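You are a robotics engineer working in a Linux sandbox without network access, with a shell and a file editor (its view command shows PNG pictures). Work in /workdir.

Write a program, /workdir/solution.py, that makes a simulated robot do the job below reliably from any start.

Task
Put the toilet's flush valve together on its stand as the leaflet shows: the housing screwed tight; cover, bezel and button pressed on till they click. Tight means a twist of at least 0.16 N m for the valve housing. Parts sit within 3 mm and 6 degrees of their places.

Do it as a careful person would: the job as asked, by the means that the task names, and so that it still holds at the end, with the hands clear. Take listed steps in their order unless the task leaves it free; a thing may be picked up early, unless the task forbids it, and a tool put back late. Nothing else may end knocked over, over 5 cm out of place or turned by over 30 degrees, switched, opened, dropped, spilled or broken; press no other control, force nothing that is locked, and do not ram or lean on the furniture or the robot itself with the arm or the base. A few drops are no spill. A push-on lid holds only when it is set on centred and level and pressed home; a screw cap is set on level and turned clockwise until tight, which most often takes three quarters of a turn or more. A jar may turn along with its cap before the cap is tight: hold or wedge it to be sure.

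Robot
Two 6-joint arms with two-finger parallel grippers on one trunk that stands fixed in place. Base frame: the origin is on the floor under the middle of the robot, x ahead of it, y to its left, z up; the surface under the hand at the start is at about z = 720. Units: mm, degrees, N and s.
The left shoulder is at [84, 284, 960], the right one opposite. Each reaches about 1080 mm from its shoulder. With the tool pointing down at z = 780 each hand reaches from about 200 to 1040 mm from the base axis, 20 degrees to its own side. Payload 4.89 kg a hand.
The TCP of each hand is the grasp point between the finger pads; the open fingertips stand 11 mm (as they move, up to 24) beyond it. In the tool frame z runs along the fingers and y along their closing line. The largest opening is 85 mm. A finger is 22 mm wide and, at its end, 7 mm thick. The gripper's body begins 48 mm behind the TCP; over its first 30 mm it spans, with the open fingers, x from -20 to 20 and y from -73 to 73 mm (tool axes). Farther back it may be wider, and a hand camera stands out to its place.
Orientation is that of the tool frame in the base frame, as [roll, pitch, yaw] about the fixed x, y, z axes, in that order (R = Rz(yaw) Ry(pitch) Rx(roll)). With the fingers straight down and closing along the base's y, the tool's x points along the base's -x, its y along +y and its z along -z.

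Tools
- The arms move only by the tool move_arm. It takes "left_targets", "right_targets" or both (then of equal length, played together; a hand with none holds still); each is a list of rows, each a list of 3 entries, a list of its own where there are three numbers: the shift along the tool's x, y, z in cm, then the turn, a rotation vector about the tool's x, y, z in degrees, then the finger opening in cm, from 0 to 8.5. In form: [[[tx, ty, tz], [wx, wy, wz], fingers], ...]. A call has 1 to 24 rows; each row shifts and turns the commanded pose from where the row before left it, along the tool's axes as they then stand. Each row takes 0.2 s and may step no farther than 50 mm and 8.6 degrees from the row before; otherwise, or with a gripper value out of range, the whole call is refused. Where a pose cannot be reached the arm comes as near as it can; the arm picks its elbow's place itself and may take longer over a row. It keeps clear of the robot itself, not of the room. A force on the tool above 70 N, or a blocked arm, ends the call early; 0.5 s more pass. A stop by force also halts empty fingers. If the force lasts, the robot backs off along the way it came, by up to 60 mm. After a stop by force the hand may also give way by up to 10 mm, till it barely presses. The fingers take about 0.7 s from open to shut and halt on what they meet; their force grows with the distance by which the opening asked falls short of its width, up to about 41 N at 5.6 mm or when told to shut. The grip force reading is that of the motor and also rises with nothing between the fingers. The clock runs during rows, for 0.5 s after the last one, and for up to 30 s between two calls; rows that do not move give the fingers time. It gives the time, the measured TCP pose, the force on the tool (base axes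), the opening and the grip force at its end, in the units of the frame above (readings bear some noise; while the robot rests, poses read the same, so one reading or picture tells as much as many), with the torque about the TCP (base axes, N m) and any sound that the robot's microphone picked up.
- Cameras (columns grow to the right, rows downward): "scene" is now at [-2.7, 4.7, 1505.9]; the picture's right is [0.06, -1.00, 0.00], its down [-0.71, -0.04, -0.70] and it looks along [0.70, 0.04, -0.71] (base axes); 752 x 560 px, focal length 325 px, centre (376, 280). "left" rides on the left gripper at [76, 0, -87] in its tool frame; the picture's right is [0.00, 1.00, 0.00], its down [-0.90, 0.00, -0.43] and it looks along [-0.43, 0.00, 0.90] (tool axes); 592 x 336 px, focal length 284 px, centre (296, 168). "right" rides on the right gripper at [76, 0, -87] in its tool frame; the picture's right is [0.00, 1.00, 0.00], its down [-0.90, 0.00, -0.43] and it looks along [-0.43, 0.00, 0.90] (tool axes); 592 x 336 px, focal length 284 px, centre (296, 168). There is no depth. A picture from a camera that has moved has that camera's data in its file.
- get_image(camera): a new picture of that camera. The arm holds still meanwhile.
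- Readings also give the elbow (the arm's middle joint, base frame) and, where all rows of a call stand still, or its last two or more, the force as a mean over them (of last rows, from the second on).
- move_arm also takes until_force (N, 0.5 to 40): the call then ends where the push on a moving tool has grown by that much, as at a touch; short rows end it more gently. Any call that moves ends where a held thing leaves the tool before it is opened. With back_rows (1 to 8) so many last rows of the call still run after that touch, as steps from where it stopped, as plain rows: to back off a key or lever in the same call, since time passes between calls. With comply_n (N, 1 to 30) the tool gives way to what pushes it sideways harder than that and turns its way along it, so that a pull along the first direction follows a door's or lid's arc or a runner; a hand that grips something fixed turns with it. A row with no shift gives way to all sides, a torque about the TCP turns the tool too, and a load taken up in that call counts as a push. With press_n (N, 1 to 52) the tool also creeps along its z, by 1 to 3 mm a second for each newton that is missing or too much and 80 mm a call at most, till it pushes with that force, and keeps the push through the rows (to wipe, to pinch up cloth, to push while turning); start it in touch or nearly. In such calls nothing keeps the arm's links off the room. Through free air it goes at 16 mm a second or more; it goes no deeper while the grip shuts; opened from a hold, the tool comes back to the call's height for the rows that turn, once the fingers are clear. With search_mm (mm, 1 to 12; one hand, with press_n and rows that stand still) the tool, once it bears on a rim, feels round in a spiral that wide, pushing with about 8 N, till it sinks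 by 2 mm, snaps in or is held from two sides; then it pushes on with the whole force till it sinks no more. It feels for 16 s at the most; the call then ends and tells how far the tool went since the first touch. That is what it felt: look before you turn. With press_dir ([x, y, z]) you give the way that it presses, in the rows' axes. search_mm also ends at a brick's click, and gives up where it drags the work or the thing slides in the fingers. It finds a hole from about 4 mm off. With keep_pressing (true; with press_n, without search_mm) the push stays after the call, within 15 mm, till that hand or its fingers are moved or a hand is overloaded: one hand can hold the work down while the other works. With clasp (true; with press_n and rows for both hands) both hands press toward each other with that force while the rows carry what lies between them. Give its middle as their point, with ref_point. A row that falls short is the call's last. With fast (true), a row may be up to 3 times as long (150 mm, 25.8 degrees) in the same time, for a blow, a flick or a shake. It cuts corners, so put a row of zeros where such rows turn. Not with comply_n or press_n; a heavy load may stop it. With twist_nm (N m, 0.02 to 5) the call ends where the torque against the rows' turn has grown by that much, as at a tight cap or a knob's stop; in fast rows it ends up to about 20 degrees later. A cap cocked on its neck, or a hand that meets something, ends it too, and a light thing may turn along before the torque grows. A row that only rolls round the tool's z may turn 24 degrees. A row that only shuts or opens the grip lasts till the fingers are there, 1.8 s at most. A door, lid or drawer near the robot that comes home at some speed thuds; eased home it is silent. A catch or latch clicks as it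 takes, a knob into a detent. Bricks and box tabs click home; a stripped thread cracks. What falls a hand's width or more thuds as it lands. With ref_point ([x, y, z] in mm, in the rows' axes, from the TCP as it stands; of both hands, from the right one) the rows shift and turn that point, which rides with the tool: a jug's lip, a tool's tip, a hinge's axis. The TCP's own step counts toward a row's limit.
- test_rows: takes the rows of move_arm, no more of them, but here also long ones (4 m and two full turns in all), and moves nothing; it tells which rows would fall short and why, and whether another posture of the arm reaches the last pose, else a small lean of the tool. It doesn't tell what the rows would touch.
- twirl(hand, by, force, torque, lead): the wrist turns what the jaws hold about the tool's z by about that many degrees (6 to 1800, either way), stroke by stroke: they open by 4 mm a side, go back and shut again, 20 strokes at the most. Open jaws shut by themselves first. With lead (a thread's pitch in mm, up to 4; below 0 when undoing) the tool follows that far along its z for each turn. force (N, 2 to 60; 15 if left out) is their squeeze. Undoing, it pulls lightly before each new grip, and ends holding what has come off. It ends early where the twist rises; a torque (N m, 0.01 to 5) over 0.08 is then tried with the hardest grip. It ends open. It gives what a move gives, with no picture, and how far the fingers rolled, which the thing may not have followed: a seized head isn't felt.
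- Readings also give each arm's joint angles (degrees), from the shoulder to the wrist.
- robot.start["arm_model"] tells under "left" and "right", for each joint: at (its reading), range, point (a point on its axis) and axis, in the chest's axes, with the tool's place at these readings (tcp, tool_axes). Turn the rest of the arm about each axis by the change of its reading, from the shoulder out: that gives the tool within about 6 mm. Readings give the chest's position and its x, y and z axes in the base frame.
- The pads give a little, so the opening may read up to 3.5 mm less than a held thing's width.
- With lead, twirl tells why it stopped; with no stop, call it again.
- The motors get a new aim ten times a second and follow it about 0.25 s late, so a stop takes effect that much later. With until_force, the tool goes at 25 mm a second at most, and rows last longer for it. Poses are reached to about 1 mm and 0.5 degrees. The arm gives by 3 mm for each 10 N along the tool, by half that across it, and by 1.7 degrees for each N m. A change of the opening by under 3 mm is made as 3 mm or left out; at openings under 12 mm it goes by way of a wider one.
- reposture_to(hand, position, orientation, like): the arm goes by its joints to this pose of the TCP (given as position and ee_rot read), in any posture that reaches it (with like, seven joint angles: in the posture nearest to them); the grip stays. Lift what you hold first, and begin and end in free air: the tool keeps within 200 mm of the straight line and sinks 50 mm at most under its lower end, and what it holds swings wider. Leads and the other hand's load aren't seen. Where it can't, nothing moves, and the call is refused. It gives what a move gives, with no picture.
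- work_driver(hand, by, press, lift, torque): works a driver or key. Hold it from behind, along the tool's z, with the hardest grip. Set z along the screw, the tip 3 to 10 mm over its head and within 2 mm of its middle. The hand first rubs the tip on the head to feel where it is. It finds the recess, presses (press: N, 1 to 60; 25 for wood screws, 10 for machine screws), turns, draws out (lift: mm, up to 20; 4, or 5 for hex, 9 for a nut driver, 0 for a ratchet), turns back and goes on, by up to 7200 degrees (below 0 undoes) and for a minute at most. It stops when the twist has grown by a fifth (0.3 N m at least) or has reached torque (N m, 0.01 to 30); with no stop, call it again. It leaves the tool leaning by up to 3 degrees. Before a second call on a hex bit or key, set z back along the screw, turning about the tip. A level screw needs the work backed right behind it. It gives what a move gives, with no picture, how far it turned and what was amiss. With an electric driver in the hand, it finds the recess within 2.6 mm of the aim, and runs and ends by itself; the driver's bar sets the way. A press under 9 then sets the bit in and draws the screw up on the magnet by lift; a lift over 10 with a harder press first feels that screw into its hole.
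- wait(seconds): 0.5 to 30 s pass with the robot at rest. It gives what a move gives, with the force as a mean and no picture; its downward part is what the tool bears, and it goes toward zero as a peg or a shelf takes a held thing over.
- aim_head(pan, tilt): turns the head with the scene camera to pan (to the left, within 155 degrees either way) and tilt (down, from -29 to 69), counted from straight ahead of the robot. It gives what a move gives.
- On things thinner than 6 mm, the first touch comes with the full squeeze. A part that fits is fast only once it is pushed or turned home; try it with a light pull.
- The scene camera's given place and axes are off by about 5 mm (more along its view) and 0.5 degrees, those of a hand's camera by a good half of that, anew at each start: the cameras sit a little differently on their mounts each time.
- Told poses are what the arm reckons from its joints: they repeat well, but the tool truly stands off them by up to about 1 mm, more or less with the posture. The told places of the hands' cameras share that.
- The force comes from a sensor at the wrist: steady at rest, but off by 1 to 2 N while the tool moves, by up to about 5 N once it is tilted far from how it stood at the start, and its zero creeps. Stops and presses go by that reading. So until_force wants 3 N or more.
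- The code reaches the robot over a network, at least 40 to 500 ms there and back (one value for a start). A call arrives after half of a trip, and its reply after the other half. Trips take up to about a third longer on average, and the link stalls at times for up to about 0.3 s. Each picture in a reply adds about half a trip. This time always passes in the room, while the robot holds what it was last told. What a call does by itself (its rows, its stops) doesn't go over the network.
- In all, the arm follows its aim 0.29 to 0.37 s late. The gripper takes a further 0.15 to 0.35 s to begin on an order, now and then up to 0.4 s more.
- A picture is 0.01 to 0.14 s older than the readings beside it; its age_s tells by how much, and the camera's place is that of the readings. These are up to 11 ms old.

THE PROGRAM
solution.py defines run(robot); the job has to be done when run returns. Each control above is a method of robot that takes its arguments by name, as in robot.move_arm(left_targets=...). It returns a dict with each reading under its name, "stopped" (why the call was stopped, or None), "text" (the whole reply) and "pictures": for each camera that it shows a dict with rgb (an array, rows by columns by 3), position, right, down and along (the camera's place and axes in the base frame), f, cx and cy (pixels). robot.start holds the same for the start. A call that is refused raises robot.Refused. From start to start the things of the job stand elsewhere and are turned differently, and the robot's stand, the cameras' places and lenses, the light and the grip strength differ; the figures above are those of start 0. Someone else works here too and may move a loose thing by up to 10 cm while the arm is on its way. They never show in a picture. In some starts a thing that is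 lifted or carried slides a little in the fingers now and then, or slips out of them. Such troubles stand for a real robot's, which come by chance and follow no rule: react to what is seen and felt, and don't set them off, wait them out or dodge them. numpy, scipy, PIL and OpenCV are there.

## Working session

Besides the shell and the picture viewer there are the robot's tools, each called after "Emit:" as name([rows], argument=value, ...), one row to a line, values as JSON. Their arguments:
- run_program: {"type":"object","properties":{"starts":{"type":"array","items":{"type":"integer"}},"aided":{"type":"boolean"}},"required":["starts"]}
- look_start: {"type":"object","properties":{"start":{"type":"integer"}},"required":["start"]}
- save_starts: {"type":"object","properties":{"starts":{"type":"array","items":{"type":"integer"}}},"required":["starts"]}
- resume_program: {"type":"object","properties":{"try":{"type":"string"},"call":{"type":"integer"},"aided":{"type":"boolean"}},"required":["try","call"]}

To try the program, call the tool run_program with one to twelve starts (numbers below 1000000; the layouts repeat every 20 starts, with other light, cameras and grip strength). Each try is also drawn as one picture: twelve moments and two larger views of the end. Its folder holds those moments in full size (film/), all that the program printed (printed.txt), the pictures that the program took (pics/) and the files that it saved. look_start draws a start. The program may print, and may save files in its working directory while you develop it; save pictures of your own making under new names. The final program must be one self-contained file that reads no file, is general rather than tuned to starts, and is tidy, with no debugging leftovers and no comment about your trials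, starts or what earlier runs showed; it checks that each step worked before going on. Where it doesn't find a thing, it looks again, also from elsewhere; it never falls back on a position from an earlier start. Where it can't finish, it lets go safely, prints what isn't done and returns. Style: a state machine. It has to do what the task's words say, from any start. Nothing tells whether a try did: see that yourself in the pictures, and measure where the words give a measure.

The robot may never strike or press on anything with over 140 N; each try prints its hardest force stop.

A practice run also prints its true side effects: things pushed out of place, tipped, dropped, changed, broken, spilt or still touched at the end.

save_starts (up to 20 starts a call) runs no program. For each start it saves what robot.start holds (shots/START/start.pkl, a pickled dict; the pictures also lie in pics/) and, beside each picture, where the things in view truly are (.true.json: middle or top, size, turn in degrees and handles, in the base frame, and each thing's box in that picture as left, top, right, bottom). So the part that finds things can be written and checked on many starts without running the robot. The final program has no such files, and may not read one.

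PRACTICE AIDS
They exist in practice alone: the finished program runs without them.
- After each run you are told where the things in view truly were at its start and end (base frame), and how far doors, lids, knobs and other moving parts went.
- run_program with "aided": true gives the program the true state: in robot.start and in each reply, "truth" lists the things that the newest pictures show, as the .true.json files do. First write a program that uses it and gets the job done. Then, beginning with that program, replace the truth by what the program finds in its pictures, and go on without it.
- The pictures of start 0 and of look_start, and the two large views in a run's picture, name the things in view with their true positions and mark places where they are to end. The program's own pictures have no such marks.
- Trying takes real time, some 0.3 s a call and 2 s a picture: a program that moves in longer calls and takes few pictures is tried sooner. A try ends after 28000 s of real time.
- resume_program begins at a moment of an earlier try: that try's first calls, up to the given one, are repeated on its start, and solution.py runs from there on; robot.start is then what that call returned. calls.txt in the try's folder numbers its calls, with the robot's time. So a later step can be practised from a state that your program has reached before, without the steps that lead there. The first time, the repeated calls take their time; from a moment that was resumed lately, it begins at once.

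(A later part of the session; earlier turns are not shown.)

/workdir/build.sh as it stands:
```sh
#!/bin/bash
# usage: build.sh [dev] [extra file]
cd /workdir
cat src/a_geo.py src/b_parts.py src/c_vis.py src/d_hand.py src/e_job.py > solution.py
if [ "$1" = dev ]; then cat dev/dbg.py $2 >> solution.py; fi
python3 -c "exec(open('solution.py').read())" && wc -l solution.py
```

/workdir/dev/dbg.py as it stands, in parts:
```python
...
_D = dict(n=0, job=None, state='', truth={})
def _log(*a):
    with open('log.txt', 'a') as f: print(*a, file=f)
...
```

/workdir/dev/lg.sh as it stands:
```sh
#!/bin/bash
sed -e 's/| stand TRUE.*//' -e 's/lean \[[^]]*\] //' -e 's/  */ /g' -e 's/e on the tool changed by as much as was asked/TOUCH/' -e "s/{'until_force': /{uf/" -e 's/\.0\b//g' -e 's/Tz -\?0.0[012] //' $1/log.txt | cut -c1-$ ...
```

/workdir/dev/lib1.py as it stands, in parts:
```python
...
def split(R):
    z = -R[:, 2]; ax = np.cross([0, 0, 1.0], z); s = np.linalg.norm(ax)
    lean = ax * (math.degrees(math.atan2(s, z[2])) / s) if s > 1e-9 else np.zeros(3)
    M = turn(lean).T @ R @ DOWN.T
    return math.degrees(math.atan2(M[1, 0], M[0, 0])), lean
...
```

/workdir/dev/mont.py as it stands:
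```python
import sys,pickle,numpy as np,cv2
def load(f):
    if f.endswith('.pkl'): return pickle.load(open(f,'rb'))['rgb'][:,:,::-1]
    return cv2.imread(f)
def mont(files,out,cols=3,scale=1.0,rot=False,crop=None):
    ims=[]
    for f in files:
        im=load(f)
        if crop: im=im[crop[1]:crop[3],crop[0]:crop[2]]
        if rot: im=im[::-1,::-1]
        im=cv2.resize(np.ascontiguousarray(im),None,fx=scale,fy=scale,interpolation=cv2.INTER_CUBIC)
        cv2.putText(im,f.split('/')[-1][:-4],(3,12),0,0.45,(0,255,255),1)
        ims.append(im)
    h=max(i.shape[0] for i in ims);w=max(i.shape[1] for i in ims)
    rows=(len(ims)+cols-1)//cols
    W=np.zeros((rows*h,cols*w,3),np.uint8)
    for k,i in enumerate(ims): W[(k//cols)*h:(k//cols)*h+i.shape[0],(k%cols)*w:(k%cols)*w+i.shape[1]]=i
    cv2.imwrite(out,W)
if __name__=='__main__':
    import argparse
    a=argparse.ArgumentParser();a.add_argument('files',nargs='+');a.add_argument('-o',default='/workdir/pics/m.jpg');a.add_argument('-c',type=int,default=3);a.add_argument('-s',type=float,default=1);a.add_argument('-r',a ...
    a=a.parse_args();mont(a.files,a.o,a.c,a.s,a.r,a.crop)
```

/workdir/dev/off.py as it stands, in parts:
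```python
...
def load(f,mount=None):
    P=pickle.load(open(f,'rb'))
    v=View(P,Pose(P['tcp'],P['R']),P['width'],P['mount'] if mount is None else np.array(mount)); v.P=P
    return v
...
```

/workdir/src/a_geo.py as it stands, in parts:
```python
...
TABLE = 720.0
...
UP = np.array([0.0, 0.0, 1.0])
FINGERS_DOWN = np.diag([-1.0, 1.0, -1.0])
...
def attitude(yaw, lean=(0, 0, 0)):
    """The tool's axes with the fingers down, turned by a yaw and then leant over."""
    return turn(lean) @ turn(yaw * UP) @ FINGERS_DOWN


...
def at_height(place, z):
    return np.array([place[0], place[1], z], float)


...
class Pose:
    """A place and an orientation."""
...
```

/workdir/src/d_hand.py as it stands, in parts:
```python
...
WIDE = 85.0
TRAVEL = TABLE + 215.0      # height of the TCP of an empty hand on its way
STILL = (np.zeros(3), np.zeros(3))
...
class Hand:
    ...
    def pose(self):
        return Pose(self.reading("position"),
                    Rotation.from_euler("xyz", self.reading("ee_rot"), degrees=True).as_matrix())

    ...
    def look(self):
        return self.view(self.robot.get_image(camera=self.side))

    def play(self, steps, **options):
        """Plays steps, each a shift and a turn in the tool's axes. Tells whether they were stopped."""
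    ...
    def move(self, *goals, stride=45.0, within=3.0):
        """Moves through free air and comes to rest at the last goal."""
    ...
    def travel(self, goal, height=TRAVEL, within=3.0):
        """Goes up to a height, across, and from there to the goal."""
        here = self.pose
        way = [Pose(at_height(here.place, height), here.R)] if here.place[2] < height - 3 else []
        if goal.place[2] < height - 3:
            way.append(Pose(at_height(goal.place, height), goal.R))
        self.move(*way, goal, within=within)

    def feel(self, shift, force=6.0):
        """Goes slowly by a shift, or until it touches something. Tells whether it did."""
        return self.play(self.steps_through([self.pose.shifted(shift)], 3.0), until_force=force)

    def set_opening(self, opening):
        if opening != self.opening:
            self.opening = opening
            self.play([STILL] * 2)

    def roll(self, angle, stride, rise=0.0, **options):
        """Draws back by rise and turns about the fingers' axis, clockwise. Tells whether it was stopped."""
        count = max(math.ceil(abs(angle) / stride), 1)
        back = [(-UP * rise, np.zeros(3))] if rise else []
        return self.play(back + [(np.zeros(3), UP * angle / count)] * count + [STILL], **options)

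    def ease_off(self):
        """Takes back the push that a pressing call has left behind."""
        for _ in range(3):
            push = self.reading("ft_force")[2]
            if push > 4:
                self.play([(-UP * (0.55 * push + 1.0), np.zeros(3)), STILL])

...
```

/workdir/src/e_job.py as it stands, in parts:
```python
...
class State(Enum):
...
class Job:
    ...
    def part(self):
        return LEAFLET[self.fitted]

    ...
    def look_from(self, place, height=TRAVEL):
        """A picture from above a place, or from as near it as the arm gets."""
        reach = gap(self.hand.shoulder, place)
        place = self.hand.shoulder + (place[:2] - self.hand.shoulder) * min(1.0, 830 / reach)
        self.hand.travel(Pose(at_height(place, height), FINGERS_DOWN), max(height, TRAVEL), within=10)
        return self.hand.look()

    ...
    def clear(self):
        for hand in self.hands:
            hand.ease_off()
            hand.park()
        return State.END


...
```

```bash
cd /workdir && head -40 runs/020_start11/calls.txt | cut -c1-170; ls dev
```

```text
1 3.9 s move_arm
2 6.4 s move_arm
3 6.4 s get_image
4 10.1 s move_arm
5 10.2 s get_image
6 12.9 s move_arm
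7 13.0 s get_image
8 15.7 s move_arm
9 15.8 s get_image
10 26.8 s move_arm
11 29.3 s move_arm
12 29.3 s get_image
13 33.0 s move_arm
14 33.0 s get_image
15 35.7 s move_arm
16 35.8 s get_image
17 38.5 s move_arm
18 38.6 s get_image
19 48.4 s move_arm
20 48.4 s get_image
21 56.1 s move_arm
22 56.2 s get_image
23 57.4 s move_arm
24 60.6 s move_arm
25 62.7 s move_arm
26 62.7 s get_image
27 65.2 s move_arm
28 65.2 s get_image
29 67.3 s move_arm
30 68.9 s move_arm
31 69.9 s move_arm
32 71.4 s move_arm
33 71.4 s get_image
34 73.7 s move_arm
35 75.4 s move_arm
36 76.4 s move_arm
37 77.9 s move_arm
38 77.9 s get_image
39 80.1 s move_arm
40 81.5 s move_arm
dbg.py
e1.py
e10.py
e11.py
e2.py
e3.py
e4.py
e4lib.py
e5.py
e6.py
e7.py
e8.py
e9.py
lg.sh
lib0.py
lib1.py
meas.py
mont.py
off.py
shapes.py
t1.py
t2.py
t3.py
t_cal.py
t_col.py
t_det.py
t_rz.py
vis.py
```

```bash
cd /workdir && cat > dev/x_jam.py <<'EOF'

def run(robot):
    J=Job(robot); _D['job']=J; h=J.hands[1]; h.opening=50.0
    h.play([STILL]*2)
    start=h.pose
    def again():
        h.ease_off(); h.move(Pose(start.place+UP*7,start.R),stride=10); h.feel(-UP*20)
    _log('comply')
    try: h.play([STILL]*8,press_n=12,comply_n=1)
    except robot.Refused as e: _log('refused',e)
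    again()
    _log('press 15'); h.play([STILL]*5,press_n=15)
    _log('press 25'); h.play([STILL]*5,press_n=25)
    again()
    _log('wiggle')
    for a in (1.2,1.2,-3.6,-1.2,-1.2):
        h.roll(a,1.2,press_n=10)
        if h.pose.place[2]<772: break
    h.ease_off()
EOF
./build.sh dev dev/x_jam.py
```

```text
1120 solution.py
```

Emit:
resume_program(try="020_start11", call=35, aided=true)

```text
start 11: the program ran to its end; ended at 95 s after 14 calls; force stops 0; side effects: valve seat is still touched; picture: runs/021_start11/film.png
truly, at the start (base frame, mm): valve stand middle [635.0, 120.0, 732.0], turned -90.0 degrees; valve seat middle [725.0, 290.0, 752.0], turned -90.0 degrees; rubber seal middle [620.0, 290.0, 739.0], turned -90.0 degrees; valve piston middle [737.0, -40.0, 787.0], turned -90.0 degrees; valve float middle [725.0, 390.0, 744.0], turned -90.0 degrees; spacer ring middle [620.0, 390.0, 735.0], turned -90.0 degrees; valve housing middle [739.0, -164.0, 758.0], turned -90.0 degrees; valve cover middle [611.0, -164.0, 744.0], turned -90.0 degrees; button bezel middle [611.0, -36.0, 742.0], turned -90.0 degrees; flush button middle [675.0, -96.0, 738.0], turned -90.0 degrees; seal board middle [675.0, 340.0, 728.0], turned -90.0 degrees; housing board middle [675.0, -100.0, 734.0], turned -90.0 degrees; flush valve leaflet middle [959.0, 162.0, 853.0], turned -88.0 degrees; small towel middle [937.0, 585.0, 742.0], its own corners [[907.0, 583.0, 723.0], [821.0, 521.0, 751.0], [868.0, 546.0, 779.0], [1025.0, 713.0, 728.0]], 26% lying open
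truly, at the end (base frame, mm): valve stand middle [635.0, 120.0, 732.0], turned -90.0 degrees; valve seat middle [635.0, 121.0, 759.0], turned -91.0 degrees; rubber seal middle [620.0, 290.0, 739.0], turned -90.0 degrees; valve piston middle [737.0, -40.0, 787.0], turned -90.0 degrees; valve float middle [725.0, 390.0, 744.0], turned -90.0 degrees; spacer ring middle [620.0, 390.0, 735.0], turned -90.0 degrees; valve housing middle [739.0, -164.0, 758.0], turned -90.0 degrees; valve cover middle [611.0, -164.0, 744.0], turned -90.0 degrees; button bezel middle [611.0, -36.0, 742.0], turned -90.0 degrees; flush button middle [675.0, -96.0, 738.0], turned -90.0 degrees; seal board middle [675.0, 340.0, 728.0], turned -90.0 degrees; housing board middle [675.0, -100.0, 734.0], turned -90.0 degrees; flush valve leaflet middle [959.0, 162.0, 853.0], turned -88.0 degrees
```

```bash
cd /workdir && dev/lg.sh runs/021_start11 220
```

```text
 76.4 l n2 w50 -> [634.9 120.4 777.9] yaw -3.2 F [-2.9 -0.9 1.5] Tz 0.06 w 57.5 TRUE [635, 120, 765] yaw -93 tilt 0 z [742, 788]
comply
 78.6 l n8 w50 {'press_n': 12, 'comply_n': 1} -> [634.5 120. 770.1] yaw -2.9 F [-1.5 0.9 6.4] Tz 0.07 w 57.5 TRUE [635, 120, 757] yaw -92 tilt 0 z [734, 780]
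 79.7 l n2 w50 -> [634.6 119.5 772.9] yaw -2.9 F [-0.5 -1.1 -0.9] Tz 0.03 w 57.5 TRUE [635, 120, 760] yaw -92 tilt 1 z [736, 783]
 80.9 l n3 w50 -> [634.4 121. 785.1] yaw -3.3 F [-0.8 0. -0.3] w 57.5 TRUE [635, 121, 772] yaw -93 tilt 1 z [749, 795]
 82.6 l n7 w50 {uf6} -> [634.8 119.9 777.4] yaw -3.3 F [-0.8 -0.5 0.9] Tz 0.05 w 57.5 TOUCH TRUE [635, 120, 764] yaw -93 tilt 1 z [741, 788]
press 15
 84.2 l n5 w50 {'press_n': 15} -> [634.8 119.6 777.2] yaw -3 F [-3. -2.1 16. ] Tz 0.17 w 57.5 TRUE [635, 120, 764] yaw -93 tilt 1 z [740, 788]
press 25
 85.9 l n5 w50 {'press_n': 25} -> [634.6 120.2 769.4] yaw -3.1 F [-4.2 0.3 23.2] Tz 0.09 w 57.5 TRUE [635, 120, 757] yaw -93 tilt 0 z [734, 780]
 86.9 l n2 w50 -> [634.5 120.2 772.3] yaw -3.1 F [ 0. 0.2 -1. ] w 57.5 TRUE [635, 120, 760] yaw -93 tilt 1 z [736, 783]
 88.2 l n3 w50 -> [635.2 120.9 785.4] yaw -3.1 F [ 0.1 -0.1 -0.5] w 57.5 TRUE [636, 121, 773] yaw -93 tilt 1 z [749, 796]
 89.8 l n7 w50 {uf6} -> [634.6 120.3 776.5] yaw -3.1 F [-2.4 -1. -0.9] Tz 0.03 w 57.5 TOUCH TRUE [635, 120, 764] yaw -93 tilt 0 z [741, 787]
wiggle
 90.9 l n2 w50 {'press_n': 10} -> [635.3 120.5 773.9] yaw -3.4 F [-1.3 -1.4 6.4] Tz 0.52 w 57.5 TRUE [635, 120, 762] yaw -93 tilt 1 z [738, 785]
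 91.9 l n2 w50 {'press_n': 10} -> [635.7 120.4 773.7] yaw -4 F [-1.2 -1.9 8.2] Tz 0.74 w 57.5 TRUE [635, 120, 761] yaw -93 tilt 1 z [738, 785]
 93.5 l n4 w50 {'press_n': 10} -> [635.3 120.6 769.3] yaw -2.2 F [-0.6 -1.7 7.8] Tz 0.05 w 57.5 TRUE [635, 121, 757] yaw -91 tilt 0 z [734, 780]
 94.5 l n2 w50 -> [634.9 120.8 771.3] yaw -2.2 F [-0.9 -0.3 -1.1] w 57.5 TRUE [635, 121, 759] yaw -91 tilt 0 z [736, 782]
```

```bash
cd /workdir; for s in 8 12 13 14; do echo "=== $s"; dev/lg.sh runs/020_start$s 230 | grep -n -B3 -A2 "^RECOVER" | grep -v "^--" | cut -c1-230; done
```

```text
=== 8
48- hold True [ 1.27 -0.88 36.21] axis [-0.01 0.01 -1. ] 0.72 world [634.85 118.93 809.39] tilt 0.3 yaw 2.5
49- stand True [635.58 119. 720. ] tilt 0 yaw -2.9 0.79
50- 74.6 l n3 w50 -> [636.6 120. 785.6] yaw -6.1 F [-0.4 0.4 2.8] w 49.7 w 3 (left hand): the held thing left the tool TRUE [635, 120, 757] yaw -91 tilt 0 z [734, 780]
51:RECOVER valve seat
52- 75.8 l n2 w50 -> [636.6 120. 785.6] yaw -6.1 F [0.6 0.3 0.5] w 49.7 TRUE [635, 120, 757] yaw -91 tilt 0 z [734, 780]
53- 77.9 l n6 w50 -> [636.3 120.1 934.2] yaw -6.1 F [ 0.2 0.1 -1.2] w 49.7 TRUE [635, 121, 906] yaw -91 tilt 0 z [882, 929]
=== 12
77- gripped at [644.04 92.94 737. ] tilt 0 yaw -0
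78-CARRY rubber seal
79- 97.2 l n7 w6 -> [644.1 110.1 835.5] yaw 0.1 F [ 0. 0.1 -0.4] w 4.8 w 2 (left hand): the held thing left the tool TRUE [644, 92, 739] yaw -89 tilt 0 z [737, 742]
80:RECOVER rubber seal
81- 98.4 l n2 w6 -> [644.2 110. 835.5] yaw 0.1 F [ 0.1 -0.3 -0.4] w 5.2 TRUE [644, 92, 739] yaw -89 tilt 0 z [737, 742]
82- 100.2 l n5 w6 -> [643.5 110.3 935.6] yaw 0.1 F [ 0.1 -0.1 -0.6] w 5.2 TRUE [644, 92, 739] yaw -89 tilt 0 z [737, 742]
112- gripped at [644.22 92.91 737. ] tilt 0 yaw -0
113-CARRY rubber seal
114- 126.9 l n7 w6 -> [638.1 0. 844.3] yaw 0.1 F [ 0.1 0.1 -0.5] w 6.7 w 5 (left hand): the held thing left the tool thud TRUE [642, 58, 731] yaw -102 tilt 0 z [729, 734]
115:RECOVER rubber seal
116- 128.1 l n2 w6 -> [638.2 0.4 844.3] yaw 0.1 F [ 0.2 0.2 -0.2] w 6.7 TRUE [642, 58, 731] yaw -102 tilt 0 z [729, 734]
117- 129.9 l n5 w6 -> [638.3 0.6 934.9] yaw 0.1 F [ 0. -0.1 -0.5] w 6.7 TRUE [642, 58, 731] yaw -102 tilt 0 z [729, 734]
=== 13
297- gripped at [669.93 239.6 729. ] tilt 0 yaw 0
298-CARRY spacer ring
299- 354.9 l n11 w30 -> [668.3 92.5 916. ] yaw -0.2 F [0.5 0.9 0.1] w 30.2 w 8 (left hand): the held thing left the tool thud TRUE [644, 190, 735] yaw -45 tilt 0 z [729, 741]
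300:RECOVER spacer ring
301- 356.2 l n2 w30 -> [668.4 92.5 915.9] yaw -0.2 F [-0.2 0.6 0.1] w 30.2 TRUE [644, 190, 735] yaw -45 tilt 0 z [729, 741]
302- 357.6 l n3 w30 -> [668.4 92.2 935.5] yaw -0.2 F [ 0.4 0.7 -0.7] w 30.2 TRUE [644, 190, 735] yaw -45 tilt 0 z [729, 741]
=== 14
171- 188.7 l n2 w50 -> [735.5 71.2 783. ] yaw -8.1 F [ 0.1 0.4 -1.5] w 57.1 TRUE [736, 71, 771] yaw -92 tilt 0 z [748, 795]
172-CARRY valve seat
173- 190.1 l n4 w50 -> [734.7 69.9 845.1] yaw -8.1 F [ 0. -0.1 -0.6] w 50.5 w 4 (left hand): the held thing left the tool TRUE [735, 70, 764] yaw -85 tilt 13 z [732, 796]
174:RECOVER valve seat
175- 191.4 l n2 w50 -> [734.9 69.9 845.1] yaw -8.1 F [ 0.4 -0.1 -0.5] w 50.5 TRUE [735, 70, 764] yaw -85 tilt 13 z [732, 796]
176- 193.1 l n4 w50 -> [735. 69.9 935.4] yaw -8.1 F [-0.3 -0.3 -0.6] w 50.5 TRUE [735, 70, 764] yaw -85 tilt 13 z [732, 796]
200- hold True [ 0.73 -17.9 25.84] axis [ 0. -0. -1.] 0.81 world [733.68 69.25 817.84] tilt 0.5 yaw 0.6
201- stand True [735.32 69.5 720. ] tilt 0 yaw -0.6 0.94
202- 216 l n2 w6 -> [736.7 87.5 810.6] yaw 0.1 F [ 0.3 0.2 -0.1] Tz 0.03 w 4.9 w 2 (left hand): the held thing left the tool TRUE [737, 85, 785] yaw -81 tilt 23 z [772, 797]
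203:RECOVER rubber seal
204- 217.3 l n2 w6 -> [736.7 87.4 810.7] yaw 0.1 F [0. 0. 0.2] w 4.9 TRUE [737, 85, 785] yaw -81 tilt 23 z [772, 797]
205- 219.2 l n5 w6 -> [736.7 87.7 935.2] yaw 0.1 F [ 0. -0.3 -0.6] w 4.9 TRUE [737, 85, 785] yaw -81 tilt 23 z [772, 797]
```

```bash
cd /workdir && dev/lg.sh runs/020_start14 200 | sed -n '/^SEEK rubber seal/,$p' | head -60
```

```text
SEEK rubber seal
 198.9 l n9 w85 -> [694.4 244.9 935.1] yaw 0.1 F [ 0.2 -1.1 0.1] w 85.3 TRUE [710, 244, 739] yaw -89 tilt 0 z [737, 742]
 PIC v027_seek_seal TRUE [710, 244, 739] yaw -89 tilt 0 z [737, 742] 
 stand True [734.32 70.16 720. ] tilt 0 yaw -0.6 0.76
 stock seal [710. 243. 737.] 0.93; ring [707. 345. 728.] 0.80; float [813. 347. 728.] 0.78; button [836. -92. 729.] 0.53
GRIP rubber seal
 204.2 l n6 w85 -> [709.5 259.7 785.1] yaw 0.1 F [ 0.4 -0.4 -1.2] w 85.3 TRUE [710, 244, 739] yaw -89 tilt 0 z [737, 742]
 PIC v028_grip_seal TRUE [710, 244, 739] yaw -89 tilt 0 z [737, 742] 
 206.8 l n2 w19 -> [710. 260.3 785.2] yaw -0.5 F [ 0.1 -0.3 -1.4] w 19.7 TRUE [710, 244, 739] yaw -89 tilt 0 z [737, 742]
 209.3 l n8 w19 {uf6} -> [710. 260.4 763.8] yaw -0.5 F [ 0. -0.3 0.4] Tz 0.03 w 19.7 TRUE [710, 244, 739] yaw -89 tilt 0 z [737, 742]
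 211 l n2 w6 -> [710.1 260.4 763.9] yaw -0.5 F [-0.1 0.4 2.7] w 11.3 TRUE [710, 243, 740] yaw -89 tilt 0 z [737, 742]
 PIC v029_grip_seal TRUE [710, 243, 740] yaw -89 tilt 0 z [737, 742] 
 hold True [ 0.28 -17.71 26.2 ] axis [ 0.01 -0. -1. ] 0.78 world [709.62 242.6 737.76] tilt 0.7 yaw -0
 gripped at [709.85 242.98 737. ] tilt 0 yaw -0
CARRY rubber seal
 214 l n7 w6 -> [734.7 87.1 843.7] yaw 0.1 F [ 0. -0.3 -1. ] w 11.3 TRUE [735, 70, 819] yaw -89 tilt 1 z [816, 822]
 PIC v030_carry_seal TRUE [735, 70, 819] yaw -89 tilt 1 z [816, 822] 
 hold True [ 0.73 -17.9 25.84] axis [ 0. -0. -1.] 0.81 world [733.68 69.25 817.84] tilt 0.5 yaw 0.6
 stand True [735.32 69.5 720. ] tilt 0 yaw -0.6 0.94
 216 l n2 w6 -> [736.7 87.5 810.6] yaw 0.1 F [ 0.3 0.2 -0.1] Tz 0.03 w 4.9 w 2 (left hand): the held thing left the tool TRUE [737, 85, 785] yaw -81 tilt 23 z [772, 797]
RECOVER rubber seal
 217.3 l n2 w6 -> [736.7 87.4 810.7] yaw 0.1 F [0. 0. 0.2] w 4.9 TRUE [737, 85, 785] yaw -81 tilt 23 z [772, 797]
 219.2 l n5 w6 -> [736.7 87.7 935.2] yaw 0.1 F [ 0. -0.3 -0.6] w 4.9 TRUE [737, 85, 785] yaw -81 tilt 23 z [772, 797]
CHECK rubber seal
 221 l n4 w85 -> [755.3 69.8 824.6] yaw 0.1 F [-0.2 0.1 0.1] Tz 0.03 w 85.3 TRUE [737, 85, 785] yaw -81 tilt 23 z [772, 797]
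 PIC v031_check_seal TRUE [737, 85, 785] yaw -81 tilt 23 z [772, 797] 
 stand True [734.88 69.67 720. ] tilt 0 yaw -0.6 0.91
 223.1 l n3 w85 -> [790.6 69.5 854.1] yaw 0.1 F [-0.1 -0.8 -0.6] w 85.3 TRUE [737, 85, 785] yaw -81 tilt 23 z [772, 797]
 PIC v032_check_seal TRUE [737, 85, 785] yaw -81 tilt 23 z [772, 797] 
 stand True [734.72 69.26 720. ] tilt 0 yaw -0.6 0.96
 225.4 l n4 w85 -> [724.7 70.2 884.9] yaw -0.4 F [ 0.8 -0.4 -1. ] w 85.3 TRUE [737, 85, 785] yaw -81 tilt 23 z [772, 797]
 PIC v033_check_seal TRUE [737, 85, 785] yaw -81 tilt 23 z [772, 797] 
 stand True [735.01 69.4 720. ] tilt 0 yaw -0.6 0.90
 check [732.98 69.5 776.66] tilt 0.8 yaw -0.6 0.14
SEEK rubber seal
 227.7 l n4 w85 -> [721.8 86.5 934.6] yaw 0.1 F [ 0.1 -0.8 -0.2] w 85.3 TRUE [737, 85, 785] yaw -81 tilt 23 z [772, 797]
 PIC v034_seek_seal TRUE [737, 85, 785] yaw -81 tilt 23 z [772, 797] 
 stand True [735.21 69.53 720. ] tilt 0 yaw -0.6 0.99
 stock ring [708. 346. 728.] 0.87; float [814. 348. 729.] 0.84; piston [837. -90. 732.] 0.78; bezel [710. -86. 728.] 0.71; button [ 774. -147. 729.] 0.62
 231.7 l n2 w85 -> [705.1 69.8 935.4] yaw 0.1 F [0.4 0.4 0. ] w 85.3 TRUE [737, 85, 785] yaw -81 tilt 23 z [772, 797]
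 PIC v035_seek_seal TRUE [737, 85, 785] yaw -81 tilt 23 z [772, 797] 
 stand True [734.46 69.08 720. ] tilt 0 yaw -0.6 0.86
 stock cover [ 709. -215. 728.] 0.93; ring [708. 345. 729.] 0.91; float [814. 347. 729.] 0.82; bezel [710. -86. 729.] 0.64
 236.2 l n5 w85 -> [844.6 69.3 934.3] yaw 0.1 F [-0.2 0. -0.1] w 85.3 TRUE [737, 85, 785] yaw -81 tilt 23 z [772, 797]
 PIC v036_seek_seal TRUE [737, 85, 785] yaw -81 tilt 23 z [772, 797] 
 stand True [733.78 69.43 720. ] tilt 0 yaw -0.6 0.98
 stock piston [836. -91. 731.] 0.89; button [ 774. -146. 729.] 0.51
 241.5 l n8 w85 -> [545.6 70.6 935.4] yaw 0.1 F [ 0.2 -0.6 -0.4] w 85.3 TRUE [737, 85, 785] yaw -81 tilt 23 z [772, 797]
 PIC v037_seek_seal TRUE [737, 85, 785] yaw -81 tilt 23 z [772, 797] 
 stand True [733.98 68.99 720. ] tilt 0 yaw -0.6 0.74
 stock ring [709. 346. 728.] 0.81; button [838. -91. 729.] 0.53; seal [790. 82. 738.] 0.50
SEEK rubber seal
 246.2 l n7 w85 -> [775.5 80.9 934.4] yaw 0.1 F [ 0.4 -1. 0.3] w 85.3 TRUE [737, 85, 785] yaw -81 tilt 23 z [772, 797]
 PIC v038_seek_seal TRUE [737, 85, 785] yaw -81 tilt 23 z [772, 797] 
 stand True [734.77 69.42 720. ] tilt 0 yaw -0.6 0.92
 stock ring [708. 345. 729.] 0.90; float [813. 348. 729.] 0.84; piston [837. -92. 731.] 0.84; housing [ 838. -216. 727.] 0.73; bezel [710. -87. 728.] 0.72; button [ 774. -147. 729.] 0.68
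 250.5 l n3 w85 -> [844. 68.6 935.2] yaw -0.4 F [ 0.3 -0.2 -0.3] Tz 0.03 w 85.3 TRUE [737, 85, 785] yaw -81 tilt 23 z [772, 797]
 PIC v039_seek_seal TRUE [737, 85, 785] yaw -81 tilt 23 z [772, 797] 
 stand True [733.88 69.54 720. ] tilt 0 yaw -0.6 0.98
 stock piston [836. -91. 731.] 0.88; button [ 774. -145. 729.] 0.48
```

View /workdir/start0/pics/000_scene.png

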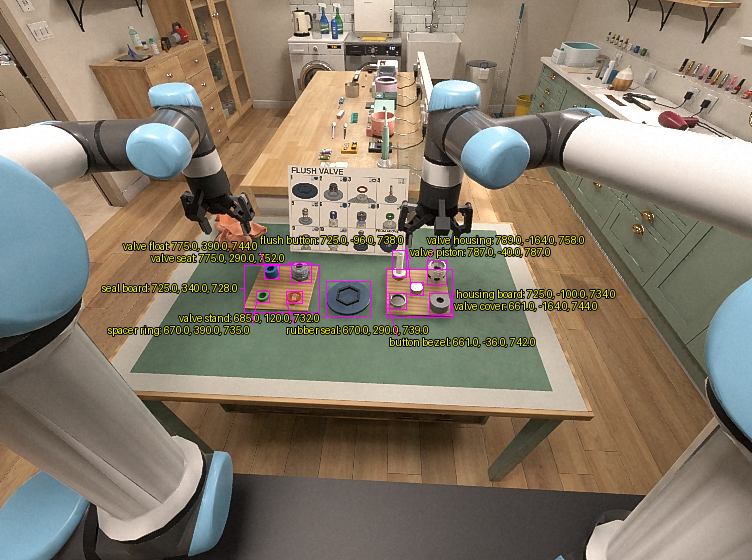

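```bash
cd /workdir && python3 - <<'EOF'
import pickle,json,numpy as np,glob
S=pickle.load(open('shots/0/start.pkl','rb'))
print(S.keys())
for side in('left','right'):
    m=S['arm_model'][side]
    print(side); 
    print(json.dumps(m)[:1500])
P=pickle.load(open(sorted(glob.glob('runs/020_start14/v031*'))[0],'rb'))
for k in('valve seat','rubber seal','seal board'): print(P['truth'].get(k))
P=pickle.load(open(sorted(glob.glob('runs/020_start8/v*'))[-1],'rb'))
for f in sorted(glob.glob('runs/020_start8/v*'))[::-1]:
    P=pickle.load(open(f,'rb'))
    if 'valve seat' in P['truth']: print(f,P['truth']['valve seat']); break
EOF
```

```text
dict_keys(['stopped', 'text', 'time_s', 'left_position', 'left_ee_rot', 'left_ft_force', 'left_ft_torque', 'left_width', 'left_grip_force', 'left_joint angles', 'left_elbow', 'right_position', 'right_ee_rot', 'right_ft_force', 'right_ft_torque', 'right_width', 'right_grip_force', 'right_joint angles', 'right_elbow', 'chest position', 'chest axes', 'head pan, tilt', 'pictures', 'arm_model'])
left
{"at": [-10.13, 6.75, 0.0, 97.64, 104.44, 90.0, -10.14], "range": [[-170.0, 170.0], [-95.0, 112.0], [0.0, 0.0], [2.0, 164.0], [-66.0, 273.0], [-170.0, 170.0], [-175.0, 175.0]], "point": [[60.0, 420.0, 0.0], [84.3, 284.2, 0.0], [84.3, 284.2, 0.0], [110.4, 421.9, 422.0], [484.2, 488.7, 324.6], [506.6, 363.7, 324.6], [605.1, 381.3, 224.7]], "axis": [[0.0, 0.0, -1.0], [-0.176, 0.9844, 0.0], [0.0, 0.0, 0.0], [-0.176, 0.9844, 0.0], [0.176, -0.9844, 0.0], [0.9844, 0.176, 0.0007], [-0.0007, -0.0001, 1.0]], "slides": [false, false, false, false, false, false, false], "tcp": [605.2, 381.3, 82.6], "tool_axes": [[-1.0, 0.0001, -0.0007], [0.0001, 1.0, 0.0001], [0.0007, 0.0001, -1.0]]}
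right
{"at": [20.62, 12.38, 0.0, 87.62, 100.02, 89.97, 20.63], "range": [[-170.0, 170.0], [-95.0, 112.0], [0.0, 0.0], [2.0, 164.0], [-66.0, 273.0], [-170.0, 170.0], [-175.0, 175.0]], "point": [[60.0, -420.0, 0.0], [11.4, -290.8, 0.0], [11.4, -290.8, 0.0], [142.8, -381.4, 415.1], [504.1, -245.4, 347.1], [459.4, -126.6, 347.1], [553.0, -91.3, 247.1]], "axis": [[0.0, 0.0, 1.0], [-0.3522, 0.9359, 0.0], [0.0, 0.0, 0.0], [-0.3522, 0.9359, 0.0], [0.3522, -0.9359, 0.0], [-0.9359, -0.3522, -0.0005], [0.0003, 0.0006, -1.0]], "slides": [false, false, false, false, false, false, false], "tcp": [553.1, -91.2, 105.1], "tool_axes": [[-1.0, 0.0003, -0.0003], [0.0003, 1.0, 0.0006], [0.0003, 0.0006, -1.0]]}
{'name': 'valve seat', 'centre': [735.0, 70.0, 763.0], 'size': [58.0, 65.0, 46.0], 'yaw': -85.0, 'tilt': 13, 'foot_top_z': [732.0, 795.0]}
{'name': 'rubber seal', 'centre': [737.0, 85.0, 785.0], 'size': [46.0, 46.0, 5.0], 'yaw': -81.0, 'tilt': 23, 'foot_top_z': [772.0, 797.0]}
{'name': 'seal board', 'centre': [764.0, 295.0, 728.0], 'size': [200.0, 200.0, 17.0], 'yaw': -89.0, 'tilt': 0, 'foot_top_z': [720.0, 737.0]}
runs/020_start8/v031_seek_seat.pkl {'name': 'valve seat', 'centre': [532.0, 280.0, 749.0], 'size': [58.0, 65.0, 46.0], 'yaw': 18.0, 'tilt': 88, 'foot_top_z': [705.0, 792.0]}
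```

```bash
cd /workdir && cat > dev/x_tumble.py <<'EOF'

def run(robot):
    import random
    J=Job(robot); _D['job']=J
    state=State.SURVEY
    while state is not State.SEEK: state=getattr(J,state.name.lower())()
    rnd=random.Random(int(J.stand.place[0]+J.stand.place[1]))
    J.assembly=lambda *a,**k: []
    sx,sy=J.stand.place[:2]
    order=[0,4,6,1,2,3,5,7,8]
    for n,k in enumerate(order):
        J.fitted=k; J.counts.clear(); J.refuted=[]
        st=State.SEEK
        for _ in range(6):
            st=getattr(J,st.name.lower())()
            if st in (State.CARRY,State.GIVE_UP): break
        if st is not State.CARRY: continue
        h=J.hand; o=h.outward
        yaw=rnd.uniform(40,110)*rnd.choice([-1,1]); R0=attitude(yaw)
        lean=rnd.choice([70,85,100,100])
        spot=np.array([sx-rnd.uniform(130,230), sy+o*(40+75*(n%4 if o>0 else n-4)), TABLE+(125 if lean>90 else 105)])
        R=attitude(yaw,R0[:,1]*lean*1.0)
        if R[2,0]<0: R=attitude(yaw,-R0[:,1]*lean)
        try:
            h.travel(Pose(at_height(spot,TRAVEL),attitude(yaw)))
            h.move(Pose(at_height(spot,TRAVEL+20),R),within=10); h.move(Pose(spot,R),within=10)
        except Mishap as e: _log('mishap',e)
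        h.set_opening(WIDE); J.hold=None; J.loose.pop(J.part,None)
        h.move(Pose(at_height(h.pose.place,TRAVEL+20),h.pose.R),within=10)
        h.move(Pose(at_height(spot,TRAVEL+20),FINGERS_DOWN),within=10)
        _D['state']='far'; _D['truth'].pop(J.part.name,None)
        J.look_from(spot[:2])
        t=_D['truth'].get(J.part.name)
        if not t: _log('not in view'); continue
        c=np.array(t['centre'])
        _D['state']='near'
        for y in (0,70,-70):
            try: h.move(Pose(at_height(c,TABLE+115),attitude(y)),within=10); h.look()
            except Mishap as e: _log('mishap',e)
        h.move(Pose(at_height(c,TRAVEL),FINGERS_DOWN),within=10)
EOF
./build.sh dev dev/x_tumble.py
```

```text
1141 solution.py
```

Emit:
run_program(starts=[3,5,10,14], aided=true)

```text
start 3: the program crashed; ended at 84 s after 35 calls; force stops 0; side effects: none; picture: runs/022_start3/film.png
truly, at the start (base frame, mm): valve stand middle [685.0, -30.0, 732.0], turned -90.0 degrees; valve seat middle [775.0, 140.0, 752.0], turned -90.0 degrees; rubber seal middle [670.0, 140.0, 739.0], turned -90.0 degrees; valve piston middle [787.0, -190.0, 787.0], turned -90.0 degrees; valve float middle [775.0, 240.0, 744.0], turned -90.0 degrees; spacer ring middle [670.0, 240.0, 735.0], turned -90.0 degrees; valve housing middle [789.0, -314.0, 758.0], turned -90.0 degrees; valve cover middle [661.0, -314.0, 744.0], turned -90.0 degrees; button bezel middle [661.0, -186.0, 742.0], turned -90.0 degrees; flush button middle [725.0, -246.0, 738.0], turned -90.0 degrees; housing board middle [725.0, -250.0, 734.0], turned -90.0 degrees; seal board middle [725.0, 190.0, 728.0], turned -90.0 degrees
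truly, at the end (base frame, mm): 
Traceback (most recent call last):
  File "solution.py", line 1130, in run
    h.move(Pose(at_height(h.pose.place,TRAVEL+20),h.pose.R),within=10)
    ~~~~~~^^^^^^^^^^^^^^^^^^^^^^^^^^^^^^^^^^^^^^^^^^^^^^^^^^^^^^^^^^^^
  File "solution.py", line 573, in move
    raise Mishap(f"the {self.side} hand cannot reach {goals[-1].place.round()}")
<run_path>.Mishap: the left hand cannot reach [554.  11. 955.]

start 5: the program crashed; ended at 433 s after 209 calls; force stops 0; side effects: valve bezel on the floor; picture: runs/022_start5/film.png
truly, at the start (base frame, mm): valve stand middle [735.0, 20.0, 732.0], turned -90.0 degrees; valve seat middle [825.0, 190.0, 752.0], turned -90.0 degrees; rubber seal middle [720.0, 190.0, 739.0], turned -90.0 degrees; valve piston middle [837.0, -140.0, 787.0], turned -90.0 degrees; valve float middle [825.0, 290.0, 744.0], turned -90.0 degrees; spacer ring middle [720.0, 290.0, 735.0], turned -90.0 degrees; valve housing middle [839.0, -264.0, 758.0], turned -90.0 degrees; valve cover middle [711.0, -264.0, 744.0], turned -90.0 degrees; button bezel middle [711.0, -136.0, 742.0], turned -90.0 degrees; flush button middle [775.0, -196.0, 738.0], turned -90.0 degrees; housing board middle [775.0, -200.0, 734.0], turned -90.0 degrees; seal board middle [775.0, 240.0, 728.0], turned -90.0 degrees
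truly, at the end (base frame, mm): valve stand middle [735.0, 20.0, 732.0], turned -90.0 degrees; valve seat middle [636.0, -245.0, 743.0], turned 34.0 degrees; rubber seal middle [409.0, 30.0, 722.0], turned -45.0 degrees; valve piston middle [537.0, 116.0, 761.0], turned 20.0 degrees; valve float middle [532.0, 99.0, 735.0], turned -27.0 degrees; spacer ring middle [578.0, 146.0, 726.0], turned 16.0 degrees; valve housing middle [547.0, -122.0, 749.0], turned 4.0 degrees; valve cover middle [562.0, -213.0, 735.0], turned -154.0 degrees; flush button middle [775.0, -196.0, 738.0], turned -90.0 degrees; seal board middle [775.0, 240.0, 728.0], turned -90.0 degrees
Traceback (most recent call last):
  File "solution.py", line 1141, in run
    h.move(Pose(at_height(c,TRAVEL),FINGERS_DOWN),within=10)
    ~~~~~~^^^^^^^^^^^^^^^^^^^^^^^^^^^^^^^^^^^^^^^^^^^^^^^^^^
  File "solution.py", line 573, in move
    raise Mishap(f"the {self.side} hand cannot reach {goals[-1].place.round()}")
<run_path>.Mishap: the right hand cannot reach [  193. -1910.   935.]

start 10: the program ran to its end; ended at 393 s after 212 calls; force stops 0; side effects: none; picture: runs/022_start10/film.png
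truly, at the start (base frame, mm): valve stand middle [685.0, 20.0, 732.0], turned -90.0 degrees; valve seat middle [775.0, 190.0, 752.0], turned -90.0 degrees; rubber seal middle [670.0, 190.0, 739.0], turned -90.0 degrees; valve piston middle [787.0, -140.0, 787.0], turned -90.0 degrees; valve float middle [775.0, 290.0, 744.0], turned -90.0 degrees; spacer ring middle [670.0, 290.0, 735.0], turned -90.0 degrees; valve housing middle [789.0, -264.0, 758.0], turned -90.0 degrees; valve cover middle [661.0, -264.0, 744.0], turned -90.0 degrees; button bezel middle [661.0, -136.0, 742.0], turned -90.0 degrees; flush button middle [725.0, -196.0, 738.0], turned -90.0 degrees; seal board middle [725.0, 240.0, 728.0], turned -90.0 degrees; housing board middle [725.0, -200.0, 734.0], turned -90.0 degrees
truly, at the end (base frame, mm):

start 14: the program ran to its end; ended at 525 s after 234 calls; force stops 0; side effects: valve seal on the floor; valve piston on the floor; picture: runs/022_start14/film.png
truly, at the start (base frame, mm): valve stand middle [735.0, 70.0, 732.0], turned -90.0 degrees; valve seat middle [815.0, 246.0, 752.0], turned -89.0 degrees; rubber seal middle [710.0, 244.0, 739.0], turned -89.0 degrees; valve piston middle [837.0, -90.0, 787.0], turned -90.0 degrees; valve float middle [813.0, 346.0, 744.0], turned -89.0 degrees; spacer ring middle [708.0, 344.0, 735.0], turned -89.0 degrees; valve housing middle [839.0, -214.0, 758.0], turned -90.0 degrees; valve cover middle [711.0, -214.0, 744.0], turned -90.0 degrees; button bezel middle [711.0, -86.0, 742.0], turned -90.0 degrees; flush button middle [775.0, -146.0, 738.0], turned -90.0 degrees; seal board middle [764.0, 295.0, 728.0], turned -89.0 degrees; housing board middle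 [775.0, -150.0, 734.0], turned -90.0 degrees
truly, at the end (base frame, mm): valve stand middle [735.0, 70.0, 732.0], turned -90.0 degrees; rubber seal middle [30.0, 1007.0, 2.0], turned -98.0 degrees; spacer ring middle [545.0, 272.0, 726.0], turned -6.0 degrees; valve cover middle [586.0, -181.0, 735.0], turned -157.0 degrees; button bezel middle [504.0, -159.0, 733.0], turned -178.0 degrees; flush button middle [580.0, -329.0, 729.0], turned 6.0 degrees; housing board middle [775.0, -150.0, 734.0], turned -90.0 degrees; seal board middle [764.0, 295.0, 728.0], turned -89.0 degrees
```

```bash
cd /workdir && python3 - <<'EOF'
import pickle,glob
for r in sorted(glob.glob('runs/022*')):
    for f in sorted(glob.glob(r+'/v*_far_*.pkl')):
        P=pickle.load(open(f,'rb')); n=f.split('_')[-1][:-4]
        t=[v for k,v in P['truth'].items() if k.split()[-1]==n]
        print(f[5:],P['tcp'].round(), t and (t[0]['centre'],t[0].get('yaw'),t[0].get('tilt'),t[0].get('foot_top_z')))
EOF
grep -h -i "mishap\|not in view" runs/022*/log.txt; dev/lg.sh runs/022_start3 | tail -6
python3 dev/mont.py $(for r in 5 10 14; do ls runs/022_start$r/v*_near_*.pkl | awk 'NR%3==1'; done) -c 5 -s 1.0 --crop 140 20 450 300 -o pics/m.jpg
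```

```text
022_start10/v012_far_seat.pkl [525.  61. 935.] ([749.0, 219.0, 752.0], 106.0, 180, [729.0, 775.0])
022_start10/v019_far_float.pkl [458. 135. 934.] ([488.0, 172.0, 735.0], -44.0, 180, [720.0, 750.0])
022_start10/v026_far_ring.pkl [488. 210. 935.] ([488.0, 289.0, 726.0], -179.0, 0, [720.0, 732.0])
022_start10/v033_far_seal.pkl [479. 286. 935.] ([599.0, 177.0, 722.0], 114.0, 180, [720.0, 725.0])
022_start10/v040_far_piston.pkl [530. -20. 935.] ([455.0, 26.0, 737.0], 98.0, 98, [704.0, 770.0])
022_start10/v047_far_housing.pkl [530. -95. 934.] []
022_start10/v066_far_bezel.pkl [ 494. -244.  935.] []
022_start10/v070_far_button.pkl [ 540. -319.  935.] []
022_start14/v012_far_seat.pkl [508. 110. 935.] ([488.0, 22.0, 743.0], -43.0, 0, [720.0, 766.0])
022_start14/v022_far_float.pkl [520. 185. 934.] ([503.0, 144.0, 735.0], 134.0, 180, [720.0, 750.0])
022_start14/v029_far_ring.pkl [544. 260. 935.] ([545.0, 272.0, 726.0], -6.0, 180, [720.0, 732.0])
022_start14/v036_far_seal.pkl [547. 335. 934.] ([30.0, 1007.0, 2.0], -98.0, 0, [0.0, 5.0])
022_start14/v043_far_piston.pkl [600.  29. 934.] ([591.0, -63.0, 737.0], 50.0, 98, [699.0, 775.0])
022_start14/v050_far_housing.pkl [563. -45. 935.] ([635.0, 46.0, 749.0], 52.0, 90, [710.0, 788.0])
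022_start14/v057_far_cover.pkl [ 572. -120.  935.] ([586.0, -181.0, 735.0], -157.0, 180, [720.0, 750.0])
022_start14/v064_far_bezel.pkl [ 504. -195.  935.] ([504.0, -159.0, 733.0], -178.0, 0, [720.0, 746.0])
022_start14/v071_far_button.pkl [ 575. -270.  934.] ([580.0, -329.0, 729.0], 6.0, 0, [720.0, 739.0])
022_start5/v012_far_seat.pkl [576.  61. 936.] ([636.0, -245.0, 743.0], 34.0, 0, [720.0, 766.0])
022_start5/v019_far_float.pkl [571. 135. 935.] ([539.0, 79.0, 735.0], -30.0, 0, [720.0, 750.0])
022_start5/v026_far_ring.pkl [562. 211. 935.] ([578.0, 146.0, 726.0], 16.0, 0, [720.0, 732.0])
022_start5/v033_far_seal.pkl [537. 285. 935.] ([409.0, 30.0, 722.0], -45.0, 180, [720.0, 725.0])
022_start5/v040_far_piston.pkl [574. -20. 934.] ([537.0, 116.0, 761.0], 20.0, 90, [735.0, 787.0])
022_start5/v047_far_housing.pkl [546. -94. 936.] ([548.0, -121.0, 749.0], 4.0, 90, [720.0, 779.0])
022_start5/v054_far_cover.pkl [ 542. -170.  935.] ([544.0, -220.0, 735.0], -157.0, 180, [720.0, 750.0])
022_start5/v064_far_bezel.pkl [ 507. -245.  935.] []
mishap stopped in row 8 (left hand): the held thing left the tool; the commanded pose is now the measured one
mishap stopped in row 12 (left hand): the held thing left the tool; the commanded pose is now the measured one
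mishap stopped in row 13 (right hand): the held thing left the tool; the commanded pose is now the measured one
not in view
not in view
not in view
mishap the right hand cannot reach [564. -45. 845.]
mishap the left hand cannot reach [575.  60. 845.]
mishap stopped in row 7 (right hand): the held thing left the tool; the commanded pose is now the measured one
mishap the right hand cannot reach [  193. -1910.   835.]
mishap the right hand cannot reach [  193. -1910.   835.]
mishap the right hand cannot reach [  193. -1910.   835.]
 76.8 l n16 w50 -> [554.9 10.6 954.5] yaw -97.5 F [-1.7 1.5 -0.8] Tz -0.18 w 57.6 TRUE [556, 22, 956] yaw 173 tilt 100 z [919, 992]
 78.4 l n4 w50 -> [554.2 11.2 844.7] yaw -97.3 F [-2. 1.7 -0.7] Tz -0.19 w 57.6 TRUE [556, 23, 846] yaw 173 tilt 100 z [810, 882]
 80.2 l n2 w85 -> [554.3 11.2 844.8] yaw -97.3 F [-1.8 1.7 -0.1] Tz -0.17 w 84.8 thud 
 81.6 l n4 w85 -> [553.8 10.1 942.1] yaw -97.4 F [-1.7 2. -0.5] Tz -0.20 w 84.8 
 82.6 l n2 w85 -> [553.1 11.3 942.4] yaw -97.5 F [-1.5 2. -0.6] Tz -0.18 w 84.8 
 83.5 l n2 w85 -> [553.1 11.2 942.5] yaw -97.4 F [-1.5 2.1 -0.5] Tz -0.17 w 84.8 
```

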